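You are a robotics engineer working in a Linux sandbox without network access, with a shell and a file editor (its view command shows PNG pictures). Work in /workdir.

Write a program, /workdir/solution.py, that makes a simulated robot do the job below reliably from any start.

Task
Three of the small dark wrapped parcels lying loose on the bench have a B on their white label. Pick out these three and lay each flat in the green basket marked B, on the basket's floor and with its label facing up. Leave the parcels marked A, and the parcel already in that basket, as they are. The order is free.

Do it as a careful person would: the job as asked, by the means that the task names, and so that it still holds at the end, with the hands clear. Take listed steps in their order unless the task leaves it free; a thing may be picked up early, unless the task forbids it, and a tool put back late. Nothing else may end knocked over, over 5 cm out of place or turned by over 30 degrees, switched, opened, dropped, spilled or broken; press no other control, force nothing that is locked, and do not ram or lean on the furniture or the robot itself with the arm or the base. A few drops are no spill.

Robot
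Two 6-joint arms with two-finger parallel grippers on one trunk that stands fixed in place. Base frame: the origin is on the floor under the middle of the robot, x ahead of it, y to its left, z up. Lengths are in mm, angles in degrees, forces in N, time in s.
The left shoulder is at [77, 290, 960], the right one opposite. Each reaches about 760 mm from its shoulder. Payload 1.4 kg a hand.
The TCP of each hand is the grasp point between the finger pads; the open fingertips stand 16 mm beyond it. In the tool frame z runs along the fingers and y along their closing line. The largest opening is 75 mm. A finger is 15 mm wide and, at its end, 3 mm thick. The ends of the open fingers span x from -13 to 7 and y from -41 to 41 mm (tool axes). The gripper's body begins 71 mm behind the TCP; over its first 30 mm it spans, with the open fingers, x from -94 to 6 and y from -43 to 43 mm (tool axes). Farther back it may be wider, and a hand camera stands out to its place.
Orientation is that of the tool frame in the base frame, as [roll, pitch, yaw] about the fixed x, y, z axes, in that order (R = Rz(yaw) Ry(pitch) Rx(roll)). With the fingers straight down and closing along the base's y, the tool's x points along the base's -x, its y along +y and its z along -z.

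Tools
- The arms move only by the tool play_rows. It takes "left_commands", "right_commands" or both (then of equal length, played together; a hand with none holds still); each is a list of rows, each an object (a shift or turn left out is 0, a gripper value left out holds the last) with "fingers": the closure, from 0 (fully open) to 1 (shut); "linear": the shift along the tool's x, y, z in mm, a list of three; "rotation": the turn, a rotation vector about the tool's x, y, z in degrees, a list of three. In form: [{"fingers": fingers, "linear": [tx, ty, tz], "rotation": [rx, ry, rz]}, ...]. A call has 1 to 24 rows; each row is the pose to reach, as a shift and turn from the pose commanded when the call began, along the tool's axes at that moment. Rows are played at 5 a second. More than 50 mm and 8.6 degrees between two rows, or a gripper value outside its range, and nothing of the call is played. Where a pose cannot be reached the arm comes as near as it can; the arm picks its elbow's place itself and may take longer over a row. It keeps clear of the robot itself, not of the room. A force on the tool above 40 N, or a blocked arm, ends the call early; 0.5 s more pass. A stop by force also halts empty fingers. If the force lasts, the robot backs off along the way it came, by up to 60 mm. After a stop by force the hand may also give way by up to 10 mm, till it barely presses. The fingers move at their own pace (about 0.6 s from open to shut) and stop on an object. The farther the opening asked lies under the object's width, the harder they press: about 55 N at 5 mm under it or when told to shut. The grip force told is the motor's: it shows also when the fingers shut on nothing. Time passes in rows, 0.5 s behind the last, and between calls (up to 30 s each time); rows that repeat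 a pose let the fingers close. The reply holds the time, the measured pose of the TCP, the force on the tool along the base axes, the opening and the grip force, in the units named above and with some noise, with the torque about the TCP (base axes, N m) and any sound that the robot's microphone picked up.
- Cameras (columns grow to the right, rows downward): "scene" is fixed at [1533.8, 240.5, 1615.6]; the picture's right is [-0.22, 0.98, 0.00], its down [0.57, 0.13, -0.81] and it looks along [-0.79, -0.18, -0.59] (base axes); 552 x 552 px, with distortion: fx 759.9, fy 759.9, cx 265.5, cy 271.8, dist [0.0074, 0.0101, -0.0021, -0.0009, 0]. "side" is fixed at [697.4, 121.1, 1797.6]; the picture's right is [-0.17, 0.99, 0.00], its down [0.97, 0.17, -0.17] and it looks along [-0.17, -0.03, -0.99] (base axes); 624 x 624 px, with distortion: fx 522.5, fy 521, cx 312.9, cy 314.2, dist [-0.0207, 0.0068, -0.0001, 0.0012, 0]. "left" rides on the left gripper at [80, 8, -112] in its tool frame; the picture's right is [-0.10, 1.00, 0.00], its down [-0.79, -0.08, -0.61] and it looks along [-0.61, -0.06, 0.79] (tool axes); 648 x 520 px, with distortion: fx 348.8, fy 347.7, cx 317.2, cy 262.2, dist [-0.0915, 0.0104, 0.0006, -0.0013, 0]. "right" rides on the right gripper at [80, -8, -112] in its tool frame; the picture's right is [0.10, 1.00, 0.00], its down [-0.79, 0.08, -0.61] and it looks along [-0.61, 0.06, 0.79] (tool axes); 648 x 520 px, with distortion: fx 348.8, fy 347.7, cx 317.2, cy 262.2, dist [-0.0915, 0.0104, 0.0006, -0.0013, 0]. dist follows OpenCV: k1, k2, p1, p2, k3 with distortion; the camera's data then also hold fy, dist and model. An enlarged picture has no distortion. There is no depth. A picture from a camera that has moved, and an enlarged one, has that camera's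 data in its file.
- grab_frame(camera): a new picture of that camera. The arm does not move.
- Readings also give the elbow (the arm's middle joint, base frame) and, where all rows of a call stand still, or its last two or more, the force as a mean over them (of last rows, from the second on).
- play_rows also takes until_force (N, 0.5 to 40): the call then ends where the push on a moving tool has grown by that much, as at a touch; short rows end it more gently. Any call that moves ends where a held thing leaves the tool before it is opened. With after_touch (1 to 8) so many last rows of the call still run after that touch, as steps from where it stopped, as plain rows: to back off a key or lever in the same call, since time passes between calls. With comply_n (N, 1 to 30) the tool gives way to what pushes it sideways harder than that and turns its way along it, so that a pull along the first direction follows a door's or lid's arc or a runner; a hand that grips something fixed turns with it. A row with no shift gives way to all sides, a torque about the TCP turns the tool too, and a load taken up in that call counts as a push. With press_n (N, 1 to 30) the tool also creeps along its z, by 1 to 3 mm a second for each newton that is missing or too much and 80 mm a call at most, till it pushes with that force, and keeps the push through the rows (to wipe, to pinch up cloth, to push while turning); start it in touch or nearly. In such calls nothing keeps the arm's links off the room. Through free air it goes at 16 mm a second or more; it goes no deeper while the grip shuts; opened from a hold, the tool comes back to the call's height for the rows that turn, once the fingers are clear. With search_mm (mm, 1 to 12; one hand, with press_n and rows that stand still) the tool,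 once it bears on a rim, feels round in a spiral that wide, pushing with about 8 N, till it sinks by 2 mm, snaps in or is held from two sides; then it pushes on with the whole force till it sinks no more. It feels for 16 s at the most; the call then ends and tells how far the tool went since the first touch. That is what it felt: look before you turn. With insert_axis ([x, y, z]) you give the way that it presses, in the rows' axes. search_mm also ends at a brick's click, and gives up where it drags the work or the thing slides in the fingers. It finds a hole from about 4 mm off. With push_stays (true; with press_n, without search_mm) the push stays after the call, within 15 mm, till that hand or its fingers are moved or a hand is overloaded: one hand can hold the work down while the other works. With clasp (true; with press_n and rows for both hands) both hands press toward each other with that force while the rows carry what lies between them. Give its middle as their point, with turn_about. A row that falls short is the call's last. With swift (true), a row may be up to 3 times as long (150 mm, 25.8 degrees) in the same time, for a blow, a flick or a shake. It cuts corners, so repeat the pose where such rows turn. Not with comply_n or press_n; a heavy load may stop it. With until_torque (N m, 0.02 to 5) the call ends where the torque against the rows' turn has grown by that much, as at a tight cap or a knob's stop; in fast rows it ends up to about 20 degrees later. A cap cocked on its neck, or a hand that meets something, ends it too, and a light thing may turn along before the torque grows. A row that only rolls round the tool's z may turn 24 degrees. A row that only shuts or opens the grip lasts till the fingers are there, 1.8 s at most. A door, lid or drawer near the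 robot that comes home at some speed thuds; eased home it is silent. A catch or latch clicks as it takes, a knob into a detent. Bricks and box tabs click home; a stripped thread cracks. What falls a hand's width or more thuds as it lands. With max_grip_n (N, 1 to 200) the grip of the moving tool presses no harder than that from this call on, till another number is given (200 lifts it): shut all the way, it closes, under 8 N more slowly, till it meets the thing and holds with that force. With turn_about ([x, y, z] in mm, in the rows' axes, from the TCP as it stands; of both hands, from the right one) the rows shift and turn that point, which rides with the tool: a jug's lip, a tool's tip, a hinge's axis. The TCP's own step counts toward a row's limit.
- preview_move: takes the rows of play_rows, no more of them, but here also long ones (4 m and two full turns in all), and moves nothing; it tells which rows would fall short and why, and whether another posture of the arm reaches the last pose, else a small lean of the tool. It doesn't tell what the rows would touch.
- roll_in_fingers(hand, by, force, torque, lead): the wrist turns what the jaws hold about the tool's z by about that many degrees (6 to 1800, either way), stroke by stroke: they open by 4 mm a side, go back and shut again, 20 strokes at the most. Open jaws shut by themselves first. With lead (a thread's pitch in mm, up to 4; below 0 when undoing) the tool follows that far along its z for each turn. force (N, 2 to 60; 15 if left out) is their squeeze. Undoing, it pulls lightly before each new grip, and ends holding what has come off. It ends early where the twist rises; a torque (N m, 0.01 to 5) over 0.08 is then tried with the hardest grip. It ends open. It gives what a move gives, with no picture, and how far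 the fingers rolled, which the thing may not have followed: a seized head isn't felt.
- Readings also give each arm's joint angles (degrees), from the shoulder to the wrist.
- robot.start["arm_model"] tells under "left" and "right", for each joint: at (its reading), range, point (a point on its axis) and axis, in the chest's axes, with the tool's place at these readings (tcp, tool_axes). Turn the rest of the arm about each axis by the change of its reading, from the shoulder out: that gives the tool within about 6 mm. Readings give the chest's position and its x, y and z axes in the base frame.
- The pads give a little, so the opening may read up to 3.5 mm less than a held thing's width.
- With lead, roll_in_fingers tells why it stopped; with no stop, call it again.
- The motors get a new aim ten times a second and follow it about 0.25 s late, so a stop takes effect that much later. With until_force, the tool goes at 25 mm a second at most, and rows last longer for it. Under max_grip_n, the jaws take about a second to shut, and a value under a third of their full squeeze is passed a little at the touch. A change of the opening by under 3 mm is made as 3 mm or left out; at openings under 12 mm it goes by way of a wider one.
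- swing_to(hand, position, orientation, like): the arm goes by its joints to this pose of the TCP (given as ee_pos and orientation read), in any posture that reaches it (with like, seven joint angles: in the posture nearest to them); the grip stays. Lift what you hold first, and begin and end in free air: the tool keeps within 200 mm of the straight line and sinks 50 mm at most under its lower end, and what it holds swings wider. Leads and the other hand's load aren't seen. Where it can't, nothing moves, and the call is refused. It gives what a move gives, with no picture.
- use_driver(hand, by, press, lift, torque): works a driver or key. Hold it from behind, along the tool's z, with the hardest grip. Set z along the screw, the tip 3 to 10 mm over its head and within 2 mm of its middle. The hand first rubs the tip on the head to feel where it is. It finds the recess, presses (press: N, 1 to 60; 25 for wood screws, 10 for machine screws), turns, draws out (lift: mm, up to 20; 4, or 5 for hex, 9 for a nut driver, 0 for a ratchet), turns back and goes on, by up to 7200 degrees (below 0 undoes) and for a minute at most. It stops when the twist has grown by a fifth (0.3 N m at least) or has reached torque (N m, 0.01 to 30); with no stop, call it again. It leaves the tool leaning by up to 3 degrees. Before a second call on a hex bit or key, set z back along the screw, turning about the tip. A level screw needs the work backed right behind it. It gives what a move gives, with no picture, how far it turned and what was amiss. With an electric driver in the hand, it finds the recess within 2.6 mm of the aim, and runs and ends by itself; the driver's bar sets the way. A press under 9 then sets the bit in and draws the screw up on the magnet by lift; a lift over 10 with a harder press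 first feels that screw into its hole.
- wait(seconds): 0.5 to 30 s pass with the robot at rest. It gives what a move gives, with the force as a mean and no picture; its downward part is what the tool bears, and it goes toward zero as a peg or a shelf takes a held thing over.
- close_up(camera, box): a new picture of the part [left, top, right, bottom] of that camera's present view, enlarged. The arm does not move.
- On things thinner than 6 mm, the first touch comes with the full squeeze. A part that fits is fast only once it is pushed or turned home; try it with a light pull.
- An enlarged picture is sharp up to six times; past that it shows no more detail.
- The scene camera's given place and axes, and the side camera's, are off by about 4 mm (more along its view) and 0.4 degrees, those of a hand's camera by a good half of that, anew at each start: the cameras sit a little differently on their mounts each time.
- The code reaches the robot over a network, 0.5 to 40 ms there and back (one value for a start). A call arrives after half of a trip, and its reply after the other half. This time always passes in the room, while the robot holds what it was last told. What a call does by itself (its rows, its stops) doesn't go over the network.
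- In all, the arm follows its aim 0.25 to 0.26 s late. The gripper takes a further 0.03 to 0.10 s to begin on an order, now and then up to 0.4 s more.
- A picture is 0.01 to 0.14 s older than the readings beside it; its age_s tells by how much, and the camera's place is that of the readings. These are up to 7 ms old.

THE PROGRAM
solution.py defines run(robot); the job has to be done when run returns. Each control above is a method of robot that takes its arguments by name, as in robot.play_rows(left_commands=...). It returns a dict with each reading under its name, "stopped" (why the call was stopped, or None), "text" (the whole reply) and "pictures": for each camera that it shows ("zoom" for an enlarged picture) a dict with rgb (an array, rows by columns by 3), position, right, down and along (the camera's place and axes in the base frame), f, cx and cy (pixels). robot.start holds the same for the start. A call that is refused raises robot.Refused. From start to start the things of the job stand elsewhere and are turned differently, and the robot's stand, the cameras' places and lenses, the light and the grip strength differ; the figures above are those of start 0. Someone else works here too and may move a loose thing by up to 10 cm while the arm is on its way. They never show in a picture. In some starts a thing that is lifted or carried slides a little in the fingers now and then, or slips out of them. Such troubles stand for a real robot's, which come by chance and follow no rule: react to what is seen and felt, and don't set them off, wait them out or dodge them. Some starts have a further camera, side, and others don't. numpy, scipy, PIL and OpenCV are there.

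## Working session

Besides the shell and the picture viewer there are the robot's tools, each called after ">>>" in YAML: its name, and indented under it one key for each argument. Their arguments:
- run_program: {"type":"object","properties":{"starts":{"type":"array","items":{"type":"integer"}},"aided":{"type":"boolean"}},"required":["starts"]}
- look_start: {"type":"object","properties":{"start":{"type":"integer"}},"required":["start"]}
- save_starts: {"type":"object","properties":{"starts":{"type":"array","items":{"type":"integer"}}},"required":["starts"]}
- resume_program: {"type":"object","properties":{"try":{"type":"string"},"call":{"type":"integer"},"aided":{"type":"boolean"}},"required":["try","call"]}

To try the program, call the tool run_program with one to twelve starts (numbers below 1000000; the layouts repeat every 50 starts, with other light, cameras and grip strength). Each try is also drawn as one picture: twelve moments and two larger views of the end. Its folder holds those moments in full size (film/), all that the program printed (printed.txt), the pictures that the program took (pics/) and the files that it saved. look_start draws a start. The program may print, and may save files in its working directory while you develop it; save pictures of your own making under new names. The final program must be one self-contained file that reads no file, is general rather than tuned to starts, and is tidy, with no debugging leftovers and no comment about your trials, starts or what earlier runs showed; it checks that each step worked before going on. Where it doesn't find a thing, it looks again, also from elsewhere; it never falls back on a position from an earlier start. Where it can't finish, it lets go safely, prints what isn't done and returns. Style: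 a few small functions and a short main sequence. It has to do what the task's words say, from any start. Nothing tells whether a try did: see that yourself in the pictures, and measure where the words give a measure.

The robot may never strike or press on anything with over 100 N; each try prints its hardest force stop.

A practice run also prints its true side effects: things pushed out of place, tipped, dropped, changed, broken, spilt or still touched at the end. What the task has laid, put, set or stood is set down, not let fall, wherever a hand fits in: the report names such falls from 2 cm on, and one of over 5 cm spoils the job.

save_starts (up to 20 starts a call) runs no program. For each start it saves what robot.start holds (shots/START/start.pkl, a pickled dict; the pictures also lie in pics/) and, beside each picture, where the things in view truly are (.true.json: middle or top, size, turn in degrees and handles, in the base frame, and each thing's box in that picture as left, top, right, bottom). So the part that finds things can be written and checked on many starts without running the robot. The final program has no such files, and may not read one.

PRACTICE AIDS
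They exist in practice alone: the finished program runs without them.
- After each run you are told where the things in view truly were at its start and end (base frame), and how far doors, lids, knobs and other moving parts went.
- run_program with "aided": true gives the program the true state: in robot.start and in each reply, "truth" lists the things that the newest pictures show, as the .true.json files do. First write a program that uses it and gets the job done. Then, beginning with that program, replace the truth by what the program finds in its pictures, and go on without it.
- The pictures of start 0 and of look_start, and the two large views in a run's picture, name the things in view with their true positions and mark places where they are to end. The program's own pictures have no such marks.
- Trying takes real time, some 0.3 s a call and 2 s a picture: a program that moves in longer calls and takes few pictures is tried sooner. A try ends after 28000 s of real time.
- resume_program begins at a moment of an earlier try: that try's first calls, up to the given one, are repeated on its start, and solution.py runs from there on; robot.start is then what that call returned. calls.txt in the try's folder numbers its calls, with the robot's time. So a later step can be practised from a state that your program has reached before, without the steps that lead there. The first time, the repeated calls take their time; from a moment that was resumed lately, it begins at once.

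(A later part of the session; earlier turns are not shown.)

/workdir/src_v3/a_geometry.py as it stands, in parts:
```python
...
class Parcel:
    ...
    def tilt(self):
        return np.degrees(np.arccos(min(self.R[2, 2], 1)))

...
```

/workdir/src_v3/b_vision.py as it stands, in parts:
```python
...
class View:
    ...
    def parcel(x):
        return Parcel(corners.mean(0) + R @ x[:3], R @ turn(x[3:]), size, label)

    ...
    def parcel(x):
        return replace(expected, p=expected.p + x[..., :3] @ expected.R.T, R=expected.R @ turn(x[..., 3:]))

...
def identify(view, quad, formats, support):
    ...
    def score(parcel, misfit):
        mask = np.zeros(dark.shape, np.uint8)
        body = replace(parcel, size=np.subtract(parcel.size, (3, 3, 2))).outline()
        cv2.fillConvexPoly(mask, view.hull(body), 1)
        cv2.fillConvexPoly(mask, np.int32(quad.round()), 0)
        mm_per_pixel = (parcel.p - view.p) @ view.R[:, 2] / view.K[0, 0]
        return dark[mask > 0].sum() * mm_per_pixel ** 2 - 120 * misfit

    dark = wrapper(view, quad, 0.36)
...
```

```bash
cd /workdir && cat src/d_main.py; cat dev/mk.sh
```

```text
# ---------------------------------------------------------------- the arms

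class Arm:
    """One arm, steered by where its hand truly is.

    The joints read several degrees off. Their errors, and a shift of the whole arm, are estimated
    from the basket's outline in every picture of the hand's camera.
    """
    DOUBT = np.array([1.5, 3, 3, 4, 3, 3, 8, 8, 4])
    DRIFT = np.array([0.3] * 6 + [1.5] * 3)

    def __init__(self, robot, side):
        self.robot, self.side, self.reply = robot, side, robot.start
        self.error, self.cov = np.zeros(9), np.diag(self.DOUBT ** 2)
        self.calibrated, self.aim = False, self.reading()
        self.outward = np.sign(SHOULDER[side][1])
        self.origin = None      # the pose at which it took what it carries

    def reading(self):
        orientation = Rotation.from_euler('xyz', self.reply[f'{self.side}_orientation'], degrees=True)
        return np.array(self.reply[f'{self.side}_ee_pos']), orientation.as_matrix()

    def width(self):
        return self.reply[f'{self.side}_gripper_width']

    def holding(self):
        return self.width() > 15 and self.reply[f'{self.side}_finger_force'] > 4

    def pose(self, error=None):
        error = self.error if error is None else error
        p, R = pose_of(self.side, joints_of(self.side, *self.reading()) + error[:6])
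        return p + error[6:], R

    def joints(self, p, R):
        """What the joints read at a true pose."""
        return joints_of(self.side, p - self.error[6:], R) - self.error[:6]

    def slack(self, p, R):
        """How far the joints, true and read, are from their limits at the poses."""
        read = self.joints(p, R)
        both = np.stack([read, read + self.error[:6]])
        return np.minimum(both - JOINT_RANGE[0], JOINT_RANGE[1] - both).min((0, -1))

    def play(self, rows, **options):
        self.reply = self.robot.play_rows(**{f'{self.side}_commands': rows}, **options)
        if self.reply['stopped']:
            self.aim = self.reading()
            lost = self.origin and not self.holding()
            raise Setback('the parcel slipped out' if lost else f'the {self.side} hand was stopped')

    def follow(self, way, step):
        """Move along way(0..1), a curve of read poses that starts at the last aim."""
        p, R = way(np.linspace(0, 1, 50))
        turns = np.linalg.norm(turn_vector(R[1:] @ inverse(R[:-1])), axis=1)
        count = int(49 * max(distance(p[1:], p[:-1]).max() / step, turns.max() / 7)) + 1
        p, R = way(np.arange(1, count + 1) / count)
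        for first in range(0, count, 24):
            (p0, R0), poses = self.aim, list(zip(p, R))[first:first + 24]
            self.aim = poses[-1]
            self.play([{'linear': ((point - p0) @ R0).tolist(),
                        'rotation': turn_vector(R0.T @ axes).tolist()} for point, axes in poses])

    def move(self, pose, step=7):
        """Aim straight at a true pose. The joints are soft, so the hand rests on what it meets."""
        start, goal = self.aim, pose_of(self.side, self.joints(*pose))
        self.follow(lambda fraction: between(start, goal, fraction[:, None]), step)

    def settle(self, pose):
        """Move to a pose in free air, and make up for what the joints lag behind."""
        self.move(pose, 15)
        for _ in range(2):
            if 2 < distance(self.reading()[0], self.aim[0]) < 20:
                self.aim = self.reading()
                self.move(pose)

    def rise(self):
        p, R = self.pose()
        if p[2] < CARRY - 20:
            self.move(over(self, (p, R), 40))
            self.move(above(self, p, R), 20)

    def travel(self, pose):
        """Go to a pose at or above carrying height, turning each joint the short way."""
        def way(fraction):
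            p, R = pose_of(self.side, start + fraction[:, None] * (goal - start))
            return np.c_[p[:, :2], np.maximum(p[:, 2], np.interp(fraction, (0, 1), heights))], R

        self.rise()
        self.aim = self.reading()
        start, goal = joints_of(self.side, *self.aim), self.joints(*pose)
        heights = self.aim[0][2], pose_of(self.side, goal)[0][2]
        self.follow(way, 35)

    def park(self):
        pose = SHOULDER[self.side] + (190, 180 * self.outward, 40), tool(30 * self.outward, 10)
        if distance(self.pose()[0], pose[0]) > 50:
            self.travel(pose)

    def fingers(self, opening):
        self.play([{'fingers': 1 - min(opening / OPENING, 1)}] * 3, max_grip_n=GRIP_FORCE)

    def height_over(self, pose):
        return self.pose()[0][2] - pose[0][2]

    def look(self, basket):
        """A picture from the hand, with the arm's errors brought up to date by it."""
        def placed(error):
            p, R = self.pose(error)
            return p + R @ mount, R @ axes, basket

        view = View(self.robot.grab_frame(camera=self.side)['pictures'][self.side])
        p, R = self.reading()
        mount, axes = (view.p - p) @ R, R.T @ view.R
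        view.p, view.R, _ = placed(self.error)
        blobs = [blob for blob in green_blobs(view)
                 if np.mean(basket.holds(view.cast(blob, (RIM - 30) * UP), 90)) > 0.3]
        edge = green_edge(view, blobs) if blobs else ([], [])
        if len(edge[0]) > 40:
            doubt = self.cov + np.diag(self.DRIFT ** 2)
            error, cov, agree = fit_outline(view, edge, placed, self.error, doubt)
            if agree > max(35, 0.35 * len(edge[0])):
                self.error, self.cov, self.calibrated = error, cov, True
        view.p, view.R, _ = placed(self.error)
        return view


# ---------------------------------------------------------------- the bench

class Bench:
    """What is known of the basket and the parcels."""

    def __init__(self, robot):
        self.robot = robot
        self.arms = [Arm(robot, side) for side in SHOULDER]
        self.camera_errors = {name: None for name in ('scene', 'side') if name in robot.start['pictures']}
        self.basket, self.parcels = None, []
        self.handled = None     # the parcel that was last in a hand, where it left it

    def of(self, *states):
        return [parcel for parcel in self.parcels if parcel.state in states]

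    def near(self, parcel):
        return [other for other in self.parcels if other is not parcel and distance(other.p, parcel.p) < 300]

    def arm_for(self, point):
        """The arm on the point's side of the basket."""
        return max(self.arms, key=lambda arm: arm.outward * (point[1] - self.basket.p[1]))

    def swap(self, old, *new):
        self.parcels = [other for other in self.parcels if other is not old] + list(new)

    def note(self, view):
        """Enter the parcels of a view; returns those marked B that are to be moved, or have been."""
        seen = []
        for quad, corners in labels_on_wrappers(view):
            old = next((parcel for parcel in self.parcels
                        if distance(view.cast(quad, parcel.p).mean(0), parcel.p) < 30), None)
            if old in self.of('resident', 'settled'):
                continue
            middle = corners.mean(0)
            inside = self.basket.holds(middle)
            letter = 'B' if old in self.of('released') else read_letter(view, quad)
            if letter != 'B':
                if not inside and (letter == 'A' or not (old or self.handled)):
                    R = spin(2, bearing(corners[1] - corners[0]))
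                    self.swap(old, Parcel(middle + 12 * UP, R, (100, 70, 47), state='other'))
            elif inside and not (old or self.handled):
                size, label = RESIDENT_FORMAT
                found = fit_label(view, quad, size, label, (FLOOR + size[2] - 1) * UP, UP, 1, 0.01)[0]
                self.parcels.append(replace(found, state='resident'))
            else:
                seen += self.note_wanted(view, quad, old, inside)
        return seen

    def note_wanted(self, view, quad, old, inside):
        """Enter the parcel with this label in the place of the old entry; returns it in a list."""
        laid = old in self.of('released')
        pixels = cv2.contourArea(np.float32(quad)) * (view.p[2] < 1300)
        sure = laid or (old and old.label and old.pixels >= pixels)
        like = old if sure else self.handled if inside else None
        found = identify(view, quad, [(like.size, like.label)] if like else LOOSE_FORMATS,
                         FLOOR if inside else BENCH)
        if not found:
            return []
        found.pixels = old.pixels if sure else pixels * found.flat()
        if found.flat():
            found.R = spin(2, bearing(found.R[:, 0]))
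        if laid:
            found.state = 'settled' if found.flat() else 'released'
        self.parcels = [other for other in self.parcels if other.state in ('resident', 'other')
                        or found.gap(other.p[None] - 20 * UP) > 0]
        self.swap(old, found)
        return [found]

    def watch_basket(self, camera):
        """Find the basket with a fixed camera; returns the view, or None where it is not seen."""
        view = View(self.robot.grab_frame(camera=camera)['pictures'][camera])
        found = find_basket(view, self.basket, self.camera_errors[camera])
        if not found:
            return None
        old, (basket, self.camera_errors[camera]) = self.basket, found
        if not old or distance(basket.p, old.p) + 2 * abs(bearing(basket.R[:, 0] @ old.R)) > 7:
            self.basket = basket
            for parcel in self.of('resident', 'released', 'settled'):
                self.swap(parcel, parcel.carried(-old.p @ old.R, old.R.T).carried(basket.p, basket.R))
        return view

    def scan(self, camera):
        """Read the labels in the basket and on either side of it with a fixed camera."""
        view = self.watch_basket(camera)
        for sideways in (0, -300, 300):
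            if view and not self.all_seen():
                middle = self.basket.p + (-20, sideways, BENCH + 30)
                half = 215 * view.K[0, 0] / ((middle - view.p) @ view.R[:, 2])
                box = np.clip(view.project(middle) + [[-half], [half]], 0, view.grey.shape[::-1]).ravel()
                if min(box[2:] - box[:2]) > 40:
                    reply = self.robot.close_up(camera=camera, box=[int(edge) for edge in box])
                    zoom, error = View(reply['pictures']['zoom']), self.camera_errors[camera]
                    zoom.p, zoom.R = zoom.p + error[:3], turn(error[3:]) @ zoom.R
                    self.note(zoom)

    def peer(self, arm, point, back, height=CARRY + 40):
        """A view of a point from a hand that stands so far back from it."""
        for other in self.arms:
            if other is not arm:
                other.park()
        radial = unit((point - SHOULDER[arm.side]) * (1, 1, 0))
        p = (point - back * radial) * (1, 1, 0) + height * UP
        arm.travel(within_reach(arm, p, tool(bearing(radial)), most=52))
        if arm.width() < 45:
            arm.fingers(OPENING)
        return arm.look(self.basket)

    def ready_arm(self, point):
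        """The arm that serves a point, with its errors measured."""
        arm = self.arm_for(point)
        for back in (210, 160, 260):
            if not arm.calibrated:
                self.peer(arm, self.basket.p, back)
        if not arm.calibrated:
            raise Setback(f'the {arm.side} hand does not see the basket')
        return arm

    def inspect(self, parcel):
        """The parcel as a hand sees it from close by; it is forgotten if it is no longer there."""
        arm, seen = self.ready_arm(parcel.p), None
        for back in (90, 20, 140):
            if not (seen and seen.flat()):
                found = self.note(self.peer(arm, parcel.p, back, CARRY))
                seen = next((each for each in found if distance(each.p, parcel.p) < 35), seen)
        if not seen:
            self.parcels = [other for other in self.parcels if distance(other.p, parcel.p) > 20]
            raise Setback('a parcel is not where it was')
        return seen

    def all_found(self):
        return len(self.of('loose', 'settled')) >= WANTED

    def all_seen(self):
        return self.all_found() and self.of('resident') and not self.of('released')

    def survey(self):
        """Look for all parcels marked B: with the fixed cameras, then if need be with the hands."""
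        for camera in self.camera_errors:
            if not self.all_seen():
                for arm in self.arms:
                    arm.park()
                self.scan(camera)
        if not self.basket:
            raise Setback('the basket is not to be seen')
        for point in self.basket.p + SIGHTS:
            if not self.all_seen():
                self.note(self.peer(self.ready_arm(point), point, 120))
        for parcel in self.of('released'):
            if not parcel.flat():
                parcel.state = 'loose'
        if self.all_found():
            self.parcels = self.of('resident', 'settled', 'loose', 'other')
        for parcel in self.of('loose'):
            if parcel.pixels < CLOSE and parcel in self.parcels:
                self.inspect(parcel).pixels += CLOSE

    def find_tumbled(self):
        """The parcel that was last in a hand, if it is missing and lies with no label on top."""
        if self.all_found() or not self.handled:
            return None
        sights = [point for point in self.basket.p + SIGHTS if distance(point[:2], self.handled.p[:2]) < 280]
        for point in [*self.handled.p + np.outer((0, -70, 70), (1, 0, 0)), *sights]:
            arm = self.ready_arm(point)
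            found = find_body(self.peer(arm, point, 70), replace(self.handled, p=point), self.parcels)
            if found := found and find_body(self.peer(arm, found.p, 30, CARRY), found, self.parcels):
                return found
        return None


# ---------------------------------------------------------------- the job

def job_for(bench, parcel):
    """The arm for a parcel, the parcel, and the grips that are worth trying."""
    arm = bench.arm_for(parcel.p)
    grasps = plan_grasps(arm, parcel, bench.basket, bench.near(parcel))
    least = min(grasp.cost for grasp in grasps)
    return arm, parcel, [grasp for grasp in grasps if grasp.cost < least + 3 and least < TIGHT]


def hover(bench, arm, parcel, pose, height):
    """Bring the hand so high over a pose at the parcel; returns the parcel as seen from there, or None."""
    arm.travel(above(arm, *pose))
    arm.settle(over(arm, pose, height))
    view = arm.look(bench.basket)
    return parcel if parcel.state == 'tumbled' else locate(view, parcel, (16, 16, 8, 3, 3, 10))


def slide(bench, arm, parcel):
    """Draw a parcel that cannot be gripped where it lies to a better place."""
    (p, R), shift = plan_slide(arm, parcel, bench.basket, bench.near(parcel))
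    arm.fingers(0)
    p = p + (hover(bench, arm, parcel, (p, R), 55) or parcel).p - parcel.p
    reach = (p - SHOULDER[arm.side]) * (1, 1, 0)
    press = SLIDE_PRESS * (reach @ reach) / 600 ** 2 * (UP + SPLAY * unit(reach))
    arm.settle(over(arm, (p, R), 20))
    arm.move((p, R))
    arm.move((p - press, R))
    if abs(arm.height_over((p, R))) > 10:
        raise Setback('the fingers did not come to rest on the parcel')
    arm.move((p + shift - press, R))
    arm.move((p + shift + 25 * UP, R))
    parcel.p = parcel.p + shift


def grip(arm, parcel, opening):
    """Shut the fingers on a parcel. If they feel the width of another format, that is its format."""
    arm.fingers(0)
    width, tumbled = arm.width(), parcel.state == 'tumbled'
    if abs(width - parcel.size[1]) > 5 and not (tumbled and abs(width - parcel.size[2]) < 5):
        for size, label in LOOSE_FORMATS:
            if abs(width - size[1]) < 3 and not tumbled:
                parcel.size, parcel.label, parcel.pixels = size, label, np.inf
        arm.fingers(opening)
        raise Setback('the fingers did not shut to the width of the parcel')


def pick(bench, arm, parcel, grasp):
    """Grip the parcel and lift it; returns it as it lies in the hand."""
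    arm.fingers(grasp.opening)
    seen = hover(bench, arm, parcel, grasp.pose, 0.7 * parcel.size[2] + 28)
    if not seen:
        raise Setback('the parcel is not under the hand')
    twist = spin(2, (bearing(seen.R[:, 0]) - bearing(parcel.R[:, 0]) + 90) % 180 - 90)
    pose = seen.p + twist @ (grasp.pose[0] - parcel.p), twist @ grasp.pose[1]
    arm.settle(over(arm, pose, 0.7 * parcel.size[2] + 15))
    arm.move(over(arm, pose, -2))
    if arm.height_over(pose) > 8:
        raise Setback('the fingers did not get down beside the parcel')
    grip(arm, parcel, grasp.opening)
    bench.swap(parcel)
    bench.handled, arm.origin = parcel, pose
    held, clear = between_pads(seen, *arm.pose()), over(arm, arm.pose(), 40)
    top = plan_lift(arm, clear, held, bench.basket, bench.near(parcel))
    arm.move(clear)
    arm.move(top, 20)
    return held


def between_pads(parcel, p, R):
    """The parcel in the tool frame, as the shut fingers of a hand at that pose centre and align it."""
    normal = parcel.R[:, 2] @ R
    return replace(parcel, p=(parcel.p - p) @ R * (1, 0, 1), R=spin(1, bearing(normal[[2, 0]])))


def check_hold(bench, arm, held):
    """The held parcel as the hand's camera shows it now; it may have slid between the fingers."""
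    view = arm.look(bench.basket)
    p, R = arm.pose()
    found = locate(view, held.carried(p, R), (20, 6, 15, 8, 20, 6))
    return between_pads(found, p, R) if found else held


def let_go(bench, arm):
    """Open the fingers. What lies in the basket may have been disturbed, and is to be seen anew."""
    arm.fingers(arm.width() + RELEASE)
    bench.handled, arm.origin = replace(bench.handled, p=arm.pose()[0]), None
    for parcel in bench.of('settled'):
        parcel.state = 'released'


def place(bench, arm, held, slot):
    """Lower the held parcel till it touches down at the slot, and let go; returns it as it then lies."""
    def still_held():
        if not arm.holding():
            raise Setback('the parcel slipped out')

    for _ in range(3):
        arm.travel(above(arm, *set_down(held, bench.basket, slot)[0]))
        still_held()
        held = check_hold(bench, arm, held)
        pose, flat, _ = set_down(held, bench.basket, slot)
        for height in (110, 55):
            arm.settle(over(arm, pose, height))
        arm.move(over(arm, pose, -10))
        still_held()
        if arm.height_over(pose) < 10:
            let_go(bench, arm)
            return flat
    raise Setback('the parcel does not get all the way down')


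def put_back(bench):
    """After a setback, set down what a hand still holds where it was taken from."""
    for arm in bench.arms:
        if arm.origin and arm.holding():
            arm.travel(above(arm, *arm.origin))
            arm.move(over(arm, arm.origin, -10))
        if arm.origin:
            let_go(bench, arm)


def turn_over(bench, parcel):
    """Let a parcel that lies on its label or its side topple onto another face, at a free spot.

    One that cannot be gripped for that where it lies is only taken there.
    """
    arm, things = bench.arm_for(parcel.p), bench.near(parcel)
    grasp, = plan_grasps(arm, parcel, bench.basket, things, FLIP[:1], parcel.size[0] / 2 - 17)
    if grasp.cost > 2 * TIGHT:
        grasp = min(plan_grasps(arm, parcel, bench.basket, things), key=lambda grasp: grasp.cost)
    if grasp.cost > 2 * TIGHT:
        return slide(bench, arm, parcel)
    held = pick(bench, arm, parcel, grasp)
    if arm.width() < np.mean(parcel.size[1:]):
        attitude = grasp.lean, -TIP * arm.outward
    else:
        attitude = FLIP[1] if grasp.lean == FLIP[0] else grasp.lean, 0
    slot = plan_spot(arm, held, attitude, bench.basket, bench.parcels)
    if bench.basket.holds(parcel.p, 80):
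        p, R = above(arm, *set_down(held, bench.basket, slot)[0])
        arm.travel((p + 60 * UP, R))
    place(bench, arm, held, slot)


def handle_next(bench):
    """Take one loose parcel a step on: into the basket or, first, to where it can be gripped."""
    jobs = [job_for(bench, parcel) for parcel in bench.of('loose')]
    jobs.sort(key=lambda job: (not bench.basket.holds(job[1].p), not job[2], -job[1].size[0]))
    arm, parcel, grasps = job_for(bench, bench.inspect(jobs[0][1]))
    if grasps:
        later = [(*job[:2], job[2] or [plain_grasp(job[1])]) for job in jobs[1:WANTED]]
        things = bench.of('resident', 'released', 'settled')
        grasp, slot, _ = plan_layout([(arm, parcel, grasps), *later], bench.basket, things)
        held = pick(bench, arm, parcel, grasp)
        bench.parcels.append(place(bench, arm, held, slot))
    elif bench.basket.holds(parcel.p) and parcel.flat():
        parcel.state = 'settled'
    else:
        slide(bench, arm, parcel)


def step(bench):
    """Look round and do what is next; returns whether there was anything to do."""
    put_back(bench)
    bench.survey()
    if tumbled := bench.find_tumbled():
        turn_over(bench, tumbled)
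    elif bench.of('loose'):
        handle_next(bench)
    else:
        return False
    return True


def run(robot):
    bench = Bench(robot)
    setbacks = Setback, robot.Refused, ValueError, cv2.error    # the last two: a fit that broke down
    for _ in range(ROUNDS):
        try:
            if not step(bench):
                break
        except setbacks as setback:
            print(f'Trying again: {setback}.')
    with suppress(*setbacks):
        put_back(bench)
        for arm in bench.arms:
            arm.park()
    missing = WANTED - len(bench.of('settled'))
    if missing > 0:
        print(f'Not done: {missing} of the parcels marked B not seen flat and label up in the basket.')
    else:
        print('All parcels marked B lie flat and label up in the basket.')
#!/bin/bash
# mk.sh [debug [noside|side [hookfile]]] ; also writes dev/sol.py (clean copy for offline tests)
cd /workdir; cat src/a_geometry.py src/b_vision.py src/c_plan.py src/d_main.py > solution.py; cp solution.py dev/sol.py
if [ "$1" = debug ]; then echo "NOSIDE = $([ "$2" = noside ] && echo True || echo False)" >> solution.py
 if [ -n "$3" ]; then (echo "HOOK = r'''"; cat $3; echo "'''") >> solution.py; fi
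 cat dev/tail.py >> solution.py; fi
python -c "import solution" && wc -l dev/sol.py
```

```bash
cd /workdir && python - <<'E'
p='src/b_vision.py'
s=open(p).read()
old="        return dark[mask > 0].sum() * mm_per_pixel ** 2 - 120 * misfit\n"
new="        return dark[mask > 0].sum() * mm_per_pixel ** 2 - 120 * misfit - 15 * parcel.tilt() ** 2\n"
assert old in s
s=s.replace(old,new)
open(p,'w').write(s)
E
cat dev/tail.py | head -80; dev/mk.sh debug side
```

```text
# ================= debug
import pickle, time, traceback
np.set_printoptions(suppress=True, precision=1, linewidth=220)
_LOG, _TXT, _S = [], [], {}
def _say(*a): _TXT.append('%4d %5.0f ' % (len(_LOG), _S.get('time', 0)) + ' '.join(str(x) for x in a))
def _ang(R):
    y=R[:,1]; roll=np.degrees(np.arcsin(y[2])); yaw=bearing(y)-90; M=spin(0,-roll)@spin(2,-yaw)@R
    return np.array([(yaw+180)%360-180,np.degrees(np.arctan2(M[0,2],-M[2,2])),roll])
def _pp(p): return f'<{p.state} {p.size[0]} {p.p} y{bearing(p.R[:,0]):.0f} t{p.tilt():.0f}>'
def _truth():
    return ' '.join(f"{t['name'][:2]}{t['centre']}y{t['yaw']:.0f}t{t['tilt']}" for t in _S.get('truth', []) if t['name'][:4] in ('8 by', '9 by', '11 b', 'bask'))
class _Rec:
    def __init__(s, r):
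        s._r = r; s.start = r.start; s.Refused = r.Refused
        if NOSIDE: s.start = dict(r.start, pictures={k: v for k, v in r.start['pictures'].items() if k != 'side'})
    def __getattr__(s, n):
        def f(**k):
            r = getattr(s._r, n)(**k); _LOG.append((n, k, r))
            if 'time' in r: _S['time'] = r['time']
            if 'truth' in r: _S['truth'] = r['truth']
            if n == 'play_rows':
                h = 'left' if 'left_commands' in k else 'right'; rows = k[h + '_commands']
                _say('     .', h[0], len(rows), np.round(rows[-1].get('linear', rows[-1].get('fingers')), 1), k.get('until_force', ''), r[h + '_ee_pos'], 'F', r[h + '_ft_force'], 'w', r[h + '_gripper_width'], r[h + '_finger_force'], (r['stopped'] or '')[:110], [l for l in r['text'].split('\n') if 'sound' in l.lower() or 'short' in l] or '')
            return r
        return f
def _wrap(owner, name, show):
    g = globals(); f = getattr(owner, name) if owner else g[name]
    def w(*a, **k):
        pre = a[0].pose()[0] if name == 'look' else None
        t = time.time()
        try: r = f(*a, **k)
        except Setback as e: _say('!!', name, e, _truth()); raise
        _say(name, show(a, r) if pre is None else f'{a[0].side} d{a[0].pose()[0]-pre} err{a[0].error} agree {_S.pop("agree", None)}', f'[{time.time()-t:.0f}s]' if time.time() - t > 3 else '')
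        return r
    setattr(owner, name, w) if owner else g.__setitem__(name, w)
_fo = fit_outline
def fit_outline(*a):
    r = _fo(*a); _S['agree'] = (int(r[2]), len(a[1][0])); return r
_wrap(Arm, 'look', None)
_wrap(Bench, 'survey', lambda a, r: f'B{a[0].basket.p[:2]} ' + ' '.join(_pp(p) for p in a[0].parcels if p.state != 'other') + f' others {[tuple(p.p[:2].round().astype(int).tolist()) for p in a[0].of("other")]} | ' + _truth())
_wrap(Bench, 'note', lambda a, r: ' '.join(map(_pp, r)))
_wrap(None, 'plan_layout', lambda a, r: f'cost {r[2]:.1f} grasp {r[0].cost:.1f} {r[0].pose[0]} {_ang(r[0].pose[1])} open {r[0].opening} slot {r[1]}')
_wrap(None, 'plan_slide', lambda a, r: f'{r[0][0]} -> {r[0][0] + r[1]} {_ang(r[0][1])}')
_wrap(None, 'check_hold', lambda a, r: f'was {a[2].p} {bearing(a[2].R[[2,0],2]):.0f} now {r.p} {bearing(r.R[[2,0],2]):.0f}' + (' UNSEEN' if r is a[2] else ''))
_wrap(None, 'pick', lambda a, r: _truth())
_wrap(None, 'slide', lambda a, r: _truth())
_wrap(None, 'place', lambda a, r: f'{a[1].pose()[0]} {_pp(r)} ' + _truth())
_wrap(None, 'find_body', lambda a, r: _pp(r) if r else 'NONE')
_wrap(None, 'plan_lift', lambda a, r: f'{r[0] - a[1][0]} x {r[0][0] - a[3].p[0]:.0f}')
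_wrap(None, 'plan_spot', lambda a, r: f'{r}')
_wrap(None, 'turn_over', lambda a, r: _truth())
_wrap(None, 'locate', lambda a, r: _pp(r) if r else 'NONE')
_wrap(None, 'handle_next', lambda a, r: '')
_fl = fit_label
def fit_label(*a):
    r = _fl(*a); r[0].misfit = r[1]; return r
_pp0 = _pp
def _pp(p): return _pp0(p)[:-1] + (f' m{p.misfit:.1f}>' if hasattr(p, 'misfit') else '>')
try: exec(HOOK)
except NameError: pass
_run = run
def run(robot):
    rec = _Rec(robot)
    try: _run(rec)
    except KeyboardInterrupt: pass
    except Exception: _say(traceback.format_exc()); print(traceback.format_exc()[-600:])
    pickle.dump((rec.start, _LOG), open('log.pkl', 'wb')); open('log.txt', 'w').write('\n'.join(_TXT) + '\n')
1231 dev/sol.py
```

>>> run_program:
  starts: [112,113,114,115,116,117,118,119,120,121,122,158]
  aided: true

```text
start 112: the program ran to its end; ended at 172 s after 112 calls; force stops 0; side effects: none; picture: runs/020_start112/film.png
truly, at the start (base frame, mm): 8 by 4 by 2 cm boxed parcel middle [447.0, 296.0, 762.0], turned 70.0 degrees; basket middle [540.0, 30.0, 800.0], turned -90.0 degrees; 9 by 6 by 3 cm bundled parcel middle [508.0, 395.0, 767.0], turned -4.0 degrees; 11 by 5 by 4 cm bundled parcel middle [349.0, -238.0, 771.0], turned 75.0 degrees; 13 by 7 by 5 cm bundled parcel middle [625.0, 66.0, 778.0], turned -90.0 degrees
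truly, at the end (base frame, mm): 8 by 4 by 2 cm boxed parcel middle [444.0, 70.0, 765.0], turned 5.0 degrees; basket middle [540.0, 30.0, 800.0], turned -90.0 degrees; 9 by 6 by 3 cm bundled parcel middle [535.0, 66.0, 770.0], turned -81.0 degrees; 11 by 5 by 4 cm bundled parcel middle [468.0, -18.0, 775.0], turned 1.0 degrees; unsealed soft mailer middle [470.0, 618.0, 765.0], turned -90.0 degrees; 13 by 6 by 4 cm bundled parcel middle [626.0, -391.0, 772.0], turned -62.0 degrees
truly, parts that move: parcel counter add key slides from 0 (shut) to 2 (open) mm: -0 at the start, -0 to -0 on the way, -0 at the end; parcel counter clear key slides from 0 (shut) to 2 (open) mm: -0 at the start, -0 to -0 on the way, -0 at the end; label printer print key slides from 0 (shut) to 2 (open) mm: -0 at the start, -0 to -0 on the way, -0 at the end; label printer lid turns from 0 (shut) to 105 (open) degrees: -0 at the start, -0 to -0 on the way, -0 at the end
Trying again: the parcel slipped out.
All parcels marked B lie flat and label up in the basket.

start 113: the program ran to its end; ended at 150 s after 96 calls; force stops 0; side effects: none; picture: runs/020_start113/film.png
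truly, at the start (base frame, mm): 8 by 4 by 2 cm boxed parcel middle [384.0, 121.0, 762.0], turned -36.0 degrees; basket middle [540.0, -70.0, 800.0], turned -90.0 degrees; 9 by 6 by 3 cm bundled parcel middle [574.0, 173.0, 767.0], turned 25.0 degrees; 11 by 5 by 4 cm bundled parcel middle [395.0, -303.0, 771.0], turned 41.0 degrees; unsealed soft mailer middle [470.0, 518.0, 765.0], turned -90.0 degrees; 13 by 7 by 5 cm bundled parcel middle [625.0, -34.0, 778.0], turned -90.0 degrees
truly, at the end (base frame, mm): 8 by 4 by 2 cm boxed parcel middle [466.0, -96.0, 765.0], turned -4.0 degrees; basket middle [540.0, -70.0, 800.0], turned -90.0 degrees; 9 by 6 by 3 cm bundled parcel middle [476.0, -21.0, 770.0], turned -20.0 degrees; 11 by 5 by 4 cm bundled parcel middle [527.0, -109.0, 775.0], turned 75.0 degrees; unsealed soft mailer middle [470.0, 518.0, 765.0], turned -90.0 degrees; 13 by 6 by 4 cm bundled parcel middle [626.0, -491.0, 772.0], turned -62.0 degrees
truly, parts that move: parcel counter add key slides from 0 (shut) to 2 (open) mm: -0 at the start, -0 to -0 on the way, -0 at the end; parcel counter clear key slides from 0 (shut) to 2 (open) mm: -0 at the start, -0 to -0 on the way, -0 at the end; label printer print key slides from 0 (shut) to 2 (open) mm: -0 at the start, -0 to -0 on the way, -0 at the end; bag sealer time dial turns from -60 (shut) to 60 (open) degrees: -60 at the start, -60 to -60 on the way, -60 at the end; parcel scale tare button slides from 0 (shut) to 2 (open) mm: -0 at the start, -0 to -0 on the way, -0 at the end; label printer lid turns from 0 (shut) to 105 (open) degrees: -0 at the start, -0 to -0 on the way, -0 at the end; label printer power key slides from 0 (shut) to 2 (open) mm: -0 at the start, -0 to -0 on the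 way, -0 at the end
All parcels marked B lie flat and label up in the basket.

start 114: the program ran to its end; ended at 159 s after 102 calls; force stops 0; side effects: none; picture: runs/020_start114/film.png
truly, at the start (base frame, mm): 8 by 4 by 2 cm boxed parcel middle [401.0, 199.0, 762.0], turned 97.0 degrees; basket middle [590.0, -20.0, 800.0], turned -90.0 degrees; 9 by 6 by 3 cm bundled parcel middle [572.0, 332.0, 767.0], turned 69.0 degrees; 11 by 5 by 4 cm bundled parcel middle [573.0, -338.0, 771.0], turned -102.0 degrees
truly, at the end (base frame, mm): 8 by 4 by 2 cm boxed parcel middle [506.0, -68.0, 765.0], turned 177.0 degrees; basket middle [590.0, -20.0, 800.0], turned -90.0 degrees; 9 by 6 by 3 cm bundled parcel middle [508.0, 30.0, 770.0], turned 3.0 degrees; 11 by 5 by 4 cm bundled parcel middle [588.0, -46.0, 775.0], turned 86.0 degrees; unsealed soft mailer middle [520.0, 568.0, 765.0], turned -90.0 degrees
truly, parts that move: parcel counter add key slides from 0 (shut) to 2 (open) mm: -0 at the start, -0 to -0 on the way, -0 at the end; parcel counter clear key slides from 0 (shut) to 2 (open) mm: -0 at the start, -0 to -0 on the way, -0 at the end; label printer power key slides from 0 (shut) to 2 (open) mm: -0 at the start, -0 to -0 on the way, -0 at the end; label printer lid turns from 0 (shut) to 105 (open) degrees: -0 at the start, -0 to -0 on the way, -0 at the end; label printer print key slides from 0 (shut) to 2 (open) mm: -0 at the start, -0 to -0 on the way, -0 at the end
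All parcels marked B lie flat and label up in the basket.

start 115: the program ran to its end; ended at 653 s after 341 calls; force stops 0; side effects: inbound parcel tipped; picture: runs/020_start115/film.png
truly, at the start (base frame, mm): 8 by 4 by 2 cm boxed parcel middle [430.0, 263.0, 762.0], turned -116.0 degrees; basket middle [590.0, 30.0, 800.0], turned -90.0 degrees; 9 by 6 by 3 cm bundled parcel middle [515.0, 241.0, 767.0], turned 80.0 degrees; 11 by 5 by 4 cm bundled parcel middle [491.0, -254.0, 771.0], turned 127.0 degrees
truly, at the end (base frame, mm): 8 by 4 by 2 cm boxed parcel middle [517.0, 70.0, 765.0], turned 90.0 degrees; basket middle [590.0, 30.0, 800.0], turned -90.0 degrees; 9 by 6 by 3 cm bundled parcel middle [673.0, 363.0, 767.0], turned -138.0 degrees; 11 by 5 by 4 cm bundled parcel middle [521.0, -19.0, 775.0], turned 177.0 degrees; unsealed soft mailer middle [520.0, 618.0, 765.0], turned -90.0 degrees
truly, parts that move: parcel counter add key slides from 0 (shut) to 2 (open) mm: -0 at the start, -0 to -0 on the way, -0 at the end; parcel counter clear key slides from 0 (shut) to 2 (open) mm: -0 at the start, -0 to -0 on the way, -0 at the end; label printer print key slides from 0 (shut) to 2 (open) mm: -0 at the start, -0 to -0 on the way, -0 at the end; parcel scale tare button slides from 0 (shut) to 2 (open) mm: -0 at the start, -0 to -0 on the way, -0 at the end; label printer power key slides from 0 (shut) to 2 (open) mm: -0 at the start, -0 to -0 on the way, -0 at the end; label printer lid turns from 0 (shut) to 105 (open) degrees: -0 at the start, -0 to -0 on the way, -0 at the end
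Trying again: the parcel is not under the hand.
Trying again: a parcel is not where it was.
Trying again: the parcel slipped out.
Trying again: the parcel slipped out.
Not done: 1 of the parcels marked B not seen flat and label up in the basket.

start 116: the program ran to its end; ended at 156 s after 98 calls; force stops 0; side effects: none; picture: runs/020_start116/film.png
truly, at the start (base frame, mm): 8 by 4 by 2 cm boxed parcel middle [464.0, 260.0, 762.0], turned 78.0 degrees; basket middle [590.0, -70.0, 800.0], turned -90.0 degrees; 9 by 6 by 3 cm bundled parcel middle [616.0, 287.0, 767.0], turned 89.0 degrees; 11 by 5 by 4 cm bundled parcel middle [544.0, -302.0, 771.0], turned 136.0 degrees; unsealed soft mailer middle [520.0, 518.0, 765.0], turned -90.0 degrees; 13 by 7 by 5 cm bundled parcel middle [675.0, -34.0, 778.0], turned -90.0 degrees
truly, at the end (base frame, mm): 8 by 4 by 2 cm boxed parcel middle [510.0, -30.0, 765.0], turned -14.0 degrees; basket middle [590.0, -70.0, 800.0], turned -90.0 degrees; 9 by 6 by 3 cm bundled parcel middle [512.0, -111.0, 770.0], turned -4.0 degrees; 11 by 5 by 4 cm bundled parcel middle [591.0, -70.0, 775.0], turned -83.0 degrees; unsealed soft mailer middle [520.0, 518.0, 765.0], turned -90.0 degrees
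truly, parts that move: parcel counter add key slides from 0 (shut) to 2 (open) mm: -0 at the start, -0 to -0 on the way, -0 at the end; parcel counter clear key slides from 0 (shut) to 2 (open) mm: -0 at the start, -0 to -0 on the way, -0 at the end; label printer print key slides from 0 (shut) to 2 (open) mm: -0 at the start, -0 to -0 on the way, -0 at the end; label printer lid turns from 0 (shut) to 105 (open) degrees: -0 at the start, -0 to -0 on the way, -0 at the end; label printer power key slides from 0 (shut) to 2 (open) mm: -0 at the start, -0 to -0 on the way, -0 at the end; parcel scale tare button slides from 0 (shut) to 2 (open) mm: -0 at the start, -0 to -0 on the way, -0 at the end; top pedestal drawer slides from 0 (shut) to 455 (open) mm: 0 at the start, 0 to 0 on the way, 0 at the end
All parcels marked B lie flat and label up in the basket.

start 117: the program ran to its end; ended at 156 s after 94 calls; force stops 0; side effects: none; picture: runs/020_start117/film.png
truly, at the start (base frame, mm): 8 by 4 by 2 cm boxed parcel middle [421.0, 226.0, 762.0], turned -37.0 degrees; basket middle [590.0, 30.0, 800.0], turned -90.0 degrees; 9 by 6 by 3 cm bundled parcel middle [545.0, 219.0, 767.0], turned 160.0 degrees; 11 by 5 by 4 cm bundled parcel middle [530.0, -331.0, 771.0], turned -62.0 degrees; unsealed soft mailer middle [520.0, 618.0, 765.0], turned -90.0 degrees
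truly, at the end (base frame, mm): 8 by 4 by 2 cm boxed parcel middle [511.0, -13.0, 765.0], turned -84.0 degrees; basket middle [590.0, 30.0, 800.0], turned -90.0 degrees; 9 by 6 by 3 cm bundled parcel middle [604.0, -11.0, 770.0], turned 117.0 degrees; 11 by 5 by 4 cm bundled parcel middle [516.0, 61.0, 775.0], turned 3.0 degrees; unsealed soft mailer middle [520.0, 618.0, 765.0], turned -90.0 degrees
truly, parts that move: parcel counter add key slides from 0 (shut) to 2 (open) mm: -0 at the start, -0 to -0 on the way, -0 at the end; parcel counter clear key slides from 0 (shut) to 2 (open) mm: -0 at the start, -0 to -0 on the way, -0 at the end; label printer print key slides from 0 (shut) to 2 (open) mm: -0 at the start, -0 to -0 on the way, -0 at the end
All parcels marked B lie flat and label up in the basket.

start 118: the program ran to its end; ended at 182 s after 116 calls; force stops 0; side effects: none; picture: runs/020_start118/film.png
truly, at the start (base frame, mm): 8 by 4 by 2 cm boxed parcel middle [568.0, 221.0, 762.0], turned 157.0 degrees; basket middle [640.0, -20.0, 800.0], turned -90.0 degrees; 9 by 6 by 3 cm bundled parcel middle [716.0, 271.0, 767.0], turned 136.0 degrees; 11 by 5 by 4 cm bundled parcel middle [498.0, -317.0, 771.0], turned 65.0 degrees; unsealed soft mailer middle [570.0, 568.0, 765.0], turned -90.0 degrees
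truly, at the end (base frame, mm): 8 by 4 by 2 cm boxed parcel middle [574.0, -73.0, 765.0], turned -176.0 degrees; basket middle [640.0, -20.0, 800.0], turned -90.0 degrees; 9 by 6 by 3 cm bundled parcel middle [555.0, 1.0, 770.0], turned 179.0 degrees; 11 by 5 by 4 cm bundled parcel middle [639.0, -54.0, 775.0], turned 92.0 degrees; unsealed soft mailer middle [570.0, 568.0, 765.0], turned -90.0 degrees
truly, parts that move: parcel counter add key slides from 0 (shut) to 2 (open) mm: -0 at the start, -0 to -0 on the way, -0 at the end; parcel counter clear key slides from 0 (shut) to 2 (open) mm: -0 at the start, -0 to -0 on the way, -0 at the end; label printer print key slides from 0 (shut) to 2 (open) mm: -0 at the start, -0 to -0 on the way, -0 at the end; label printer power key slides from 0 (shut) to 2 (open) mm: -0 at the start, -0 to -0 on the way, -0 at the end; label printer lid turns from 0 (shut) to 105 (open) degrees: -0 at the start, -0 to -0 on the way, -0 at the end; parcel scale tare button slides from 0 (shut) to 2 (open) mm: -0 at the start, -0 to -0 on the way, -0 at the end
All parcels marked B lie flat and label up in the basket.

start 119: the program ran to its end; ended at 189 s after 114 calls; force stops 0; side effects: none; picture: runs/020_start119/film.png
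truly, at the start (base frame, mm): 8 by 4 by 2 cm boxed parcel middle [455.0, 233.0, 762.0], turned -114.0 degrees; basket middle [540.0, -70.0, 800.0], turned -90.0 degrees; 9 by 6 by 3 cm bundled parcel middle [645.0, 111.0, 767.0], turned -1.0 degrees; 11 by 5 by 4 cm bundled parcel middle [511.0, -375.0, 771.0], turned -71.0 degrees; 13 by 7 by 5 cm bundled parcel middle [625.0, -34.0, 778.0], turned -90.0 degrees
truly, at the end (base frame, mm): 8 by 4 by 2 cm boxed parcel middle [549.0, -34.0, 765.0], turned 102.0 degrees; basket middle [540.0, -70.0, 800.0], turned -90.0 degrees; 9 by 6 by 3 cm bundled parcel middle [468.0, -24.0, 770.0], turned -86.0 degrees; 11 by 5 by 4 cm bundled parcel middle [503.0, -106.0, 775.0], turned 3.0 degrees; unsealed soft mailer middle [470.0, 518.0, 765.0], turned -90.0 degrees; 13 by 6 by 4 cm bundled parcel middle [626.0, -491.0, 772.0], turned -62.0 degrees
truly, parts that move: parcel counter add key slides from 0 (shut) to 2 (open) mm: -0 at the start, -0 to -0 on the way, -0 at the end; parcel counter clear key slides from 0 (shut) to 2 (open) mm: -0 at the start, -0 to -0 on the way, -0 at the end; label printer print key slides from 0 (shut) to 2 (open) mm: -0 at the start, -0 to -0 on the way, -0 at the end; parcel scale tare button slides from 0 (shut) to 2 (open) mm: -0 at the start, -0 to -0 on the way, -0 at the end; label printer power key slides from 0 (shut) to 2 (open) mm: -0 at the start, -0 to -0 on the way, -0 at the end
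All parcels marked B lie flat and label up in the basket.

start 120: the program ran to its end; ended at 153 s after 96 calls; force stops 0; side effects: none; picture: runs/020_start120/film.png
truly, at the start (base frame, mm): 8 by 4 by 2 cm boxed parcel middle [366.0, 312.0, 762.0], turned -155.0 degrees; basket middle [540.0, -20.0, 800.0], turned -90.0 degrees; 9 by 6 by 3 cm bundled parcel middle [587.0, 333.0, 767.0], turned 83.0 degrees; 11 by 5 by 4 cm bundled parcel middle [421.0, -238.0, 771.0], turned -85.0 degrees; 13 by 7 by 5 cm bundled parcel middle [625.0, 16.0, 778.0], turned -90.0 degrees; unsealed soft mailer middle [470.0, 568.0, 765.0], turned -90.0 degrees; parcel counter add key middle [699.0, 374.0, 781.0], slid to -0.0 (shut 0.0, open 2.0)
truly, at the end (base frame, mm): 8 by 4 by 2 cm boxed parcel middle [458.0, 30.0, 765.0], turned 86.0 degrees; basket middle [540.0, -20.0, 800.0], turned -90.0 degrees; 9 by 6 by 3 cm bundled parcel middle [462.0, -65.0, 770.0], turned 1.0 degrees; 11 by 5 by 4 cm bundled parcel middle [539.0, -49.0, 775.0], turned 93.0 degrees; unsealed soft mailer middle [470.0, 568.0, 765.0], turned -90.0 degrees; 13 by 6 by 4 cm bundled parcel middle [626.0, -441.0, 772.0], turned -62.0 degrees
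truly, parts that move: parcel counter add key slides from 0 (shut) to 2 (open) mm: -0 at the start, -0 to -0 on the way, -0 at the end; parcel counter clear key slides from 0 (shut) to 2 (open) mm: -0 at the start, -0 to -0 on the way, -0 at the end; label printer print key slides from 0 (shut) to 2 (open) mm: -0 at the start, -0 to -0 on the way, -0 at the end; label printer power key slides from 0 (shut) to 2 (open) mm: -0 at the start, -0 to -0 on the way, -0 at the end; label printer lid turns from 0 (shut) to 105 (open) degrees: -0 at the start, -0 to -0 on the way, -0 at the end; parcel scale tare button slides from 0 (shut) to 2 (open) mm: -0 at the start, -0 to -0 on the way, -0 at the end; top pedestal drawer slides from 0 (shut) to 455 (open) mm: 0 at the start, 0 to 0 on the way, 0 at the end
All parcels marked B lie flat and label up in the basket.

start 121: the program ran to its end; ended at 143 s after 98 calls; force stops 0; side effects: none; picture: runs/020_start121/film.png
truly, at the start (base frame, mm): 8 by 4 by 2 cm boxed parcel middle [463.0, 206.0, 762.0], turned 96.0 degrees; basket middle [540.0, -20.0, 800.0], turned -90.0 degrees; 9 by 6 by 3 cm bundled parcel middle [586.0, 283.0, 767.0], turned 158.0 degrees; 11 by 5 by 4 cm bundled parcel middle [371.0, -278.0, 771.0], turned 125.0 degrees; 13 by 7 by 5 cm bundled parcel middle [625.0, 16.0, 778.0], turned -90.0 degrees; unsealed soft mailer middle [470.0, 568.0, 765.0], turned -90.0 degrees; parcel counter add key middle [699.0, 374.0, 781.0], slid to -0.0 (shut 0.0, open 2.0)
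truly, at the end (base frame, mm): 8 by 4 by 2 cm boxed parcel middle [460.0, 29.0, 765.0], turned 89.0 degrees; basket middle [540.0, -20.0, 800.0], turned -90.0 degrees; 9 by 6 by 3 cm bundled parcel middle [530.0, 23.0, 770.0], turned 90.0 degrees; 11 by 5 by 4 cm bundled parcel middle [495.0, -53.0, 775.0], turned -179.0 degrees; unsealed soft mailer middle [470.0, 568.0, 765.0], turned -90.0 degrees; 13 by 6 by 4 cm bundled parcel middle [626.0, -441.0, 772.0], turned -62.0 degrees
truly, parts that move: parcel counter add key slides from 0 (shut) to 2 (open) mm: -0 at the start, -0 to -0 on the way, -0 at the end; parcel counter clear key slides from 0 (shut) to 2 (open) mm: -0 at the start, -0 to -0 on the way, -0 at the end; label printer print key slides from 0 (shut) to 2 (open) mm: -0 at the start, -0 to -0 on the way, -0 at the end; label printer power key slides from 0 (shut) to 2 (open) mm: -0 at the start, -0 to -0 on the way, -0 at the end; label printer lid turns from 0 (shut) to 105 (open) degrees: -0 at the start, -0 to -0 on the way, -0 at the end; parcel scale tare button slides from 0 (shut) to 2 (open) mm: -0 at the start, -0 to -0 on the way, -0 at the end
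All parcels marked B lie flat and label up in the basket.

start 122: the program ran to its end; ended at 153 s after 99 calls; force stops 0; side effects: none; picture: runs/020_start122/film.png
truly, at the start (base frame, mm): 8 by 4 by 2 cm boxed parcel middle [364.0, 210.0, 762.0], turned 141.0 degrees; basket middle [540.0, -20.0, 800.0], turned -90.0 degrees; 9 by 6 by 3 cm bundled parcel middle [623.0, 286.0, 767.0], turned -158.0 degrees; 11 by 5 by 4 cm bundled parcel middle [513.0, -213.0, 771.0], turned -161.0 degrees; 13 by 7 by 5 cm bundled parcel middle [625.0, 16.0, 778.0], turned -90.0 degrees
truly, at the end (base frame, mm): 8 by 4 by 2 cm boxed parcel middle [459.0, 25.0, 765.0], turned 178.0 degrees; basket middle [540.0, -20.0, 800.0], turned -90.0 degrees; 9 by 6 by 3 cm bundled parcel middle [459.0, -65.0, 770.0], turned 174.0 degrees; 11 by 5 by 4 cm bundled parcel middle [541.0, -44.0, 775.0], turned -97.0 degrees; unsealed soft mailer middle [470.0, 568.0, 765.0], turned -90.0 degrees; 13 by 6 by 4 cm bundled parcel middle [626.0, -441.0, 772.0], turned -62.0 degrees
truly, parts that move: parcel counter add key slides from 0 (shut) to 2 (open) mm: -0 at the start, -0 to -0 on the way, -0 at the end; parcel counter clear key slides from 0 (shut) to 2 (open) mm: -0 at the start, -0 to -0 on the way, -0 at the end; label printer lid turns from 0 (shut) to 105 (open) degrees: -0 at the start, -0 to -0 on the way, -0 at the end; label printer print key slides from 0 (shut) to 2 (open) mm: -0 at the start, -0 to -0 on the way, -0 at the end; parcel scale tare button slides from 0 (shut) to 2 (open) mm: -0 at the start, -0 to -0 on the way, -0 at the end; label printer power key slides from 0 (shut) to 2 (open) mm: -0 at the start, -0 to -0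 on the way, -0 at the end
All parcels marked B lie flat and label up in the basket.

start 158: the program ran to its end; ended at 151 s after 105 calls; force stops 0; side effects: none; picture: runs/020_start158/film.png
truly, at the start (base frame, mm): 8 by 4 by 2 cm boxed parcel middle [445.0, 236.0, 762.0], turned -3.0 degrees; basket middle [640.0, -70.0, 800.0], turned -90.0 degrees; 9 by 6 by 3 cm bundled parcel middle [585.0, 173.0, 767.0], turned -177.0 degrees; 11 by 5 by 4 cm bundled parcel middle [555.0, -409.0, 771.0], turned 121.0 degrees
truly, at the end (base frame, mm): 8 by 4 by 2 cm boxed parcel middle [551.0, -42.0, 765.0], turned -1.0 degrees; basket middle [640.0, -70.0, 800.0], turned -90.0 degrees; 9 by 6 by 3 cm bundled parcel middle [642.0, -32.0, 770.0], turned 106.0 degrees; 11 by 5 by 4 cm bundled parcel middle [565.0, -116.0, 775.0], turned -176.0 degrees; unsealed soft mailer middle [570.0, 518.0, 765.0], turned -90.0 degrees
truly, parts that move: parcel counter add key slides from 0 (shut) to 2 (open) mm: -0 at the start, -0 to -0 on the way, -0 at the end; parcel counter clear key slides from 0 (shut) to 2 (open) mm: -0 at the start, -0 to -0 on the way, -0 at the end; label printer print key slides from 0 (shut) to 2 (open) mm: -0 at the start, -0 to -0 on the way, -0 at the end; label printer power key slides from 0 (shut) to 2 (open) mm: -0 at the start, -0 to -0 on the way, -0 at the end
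All parcels marked B lie flat and label up in the basket.
```

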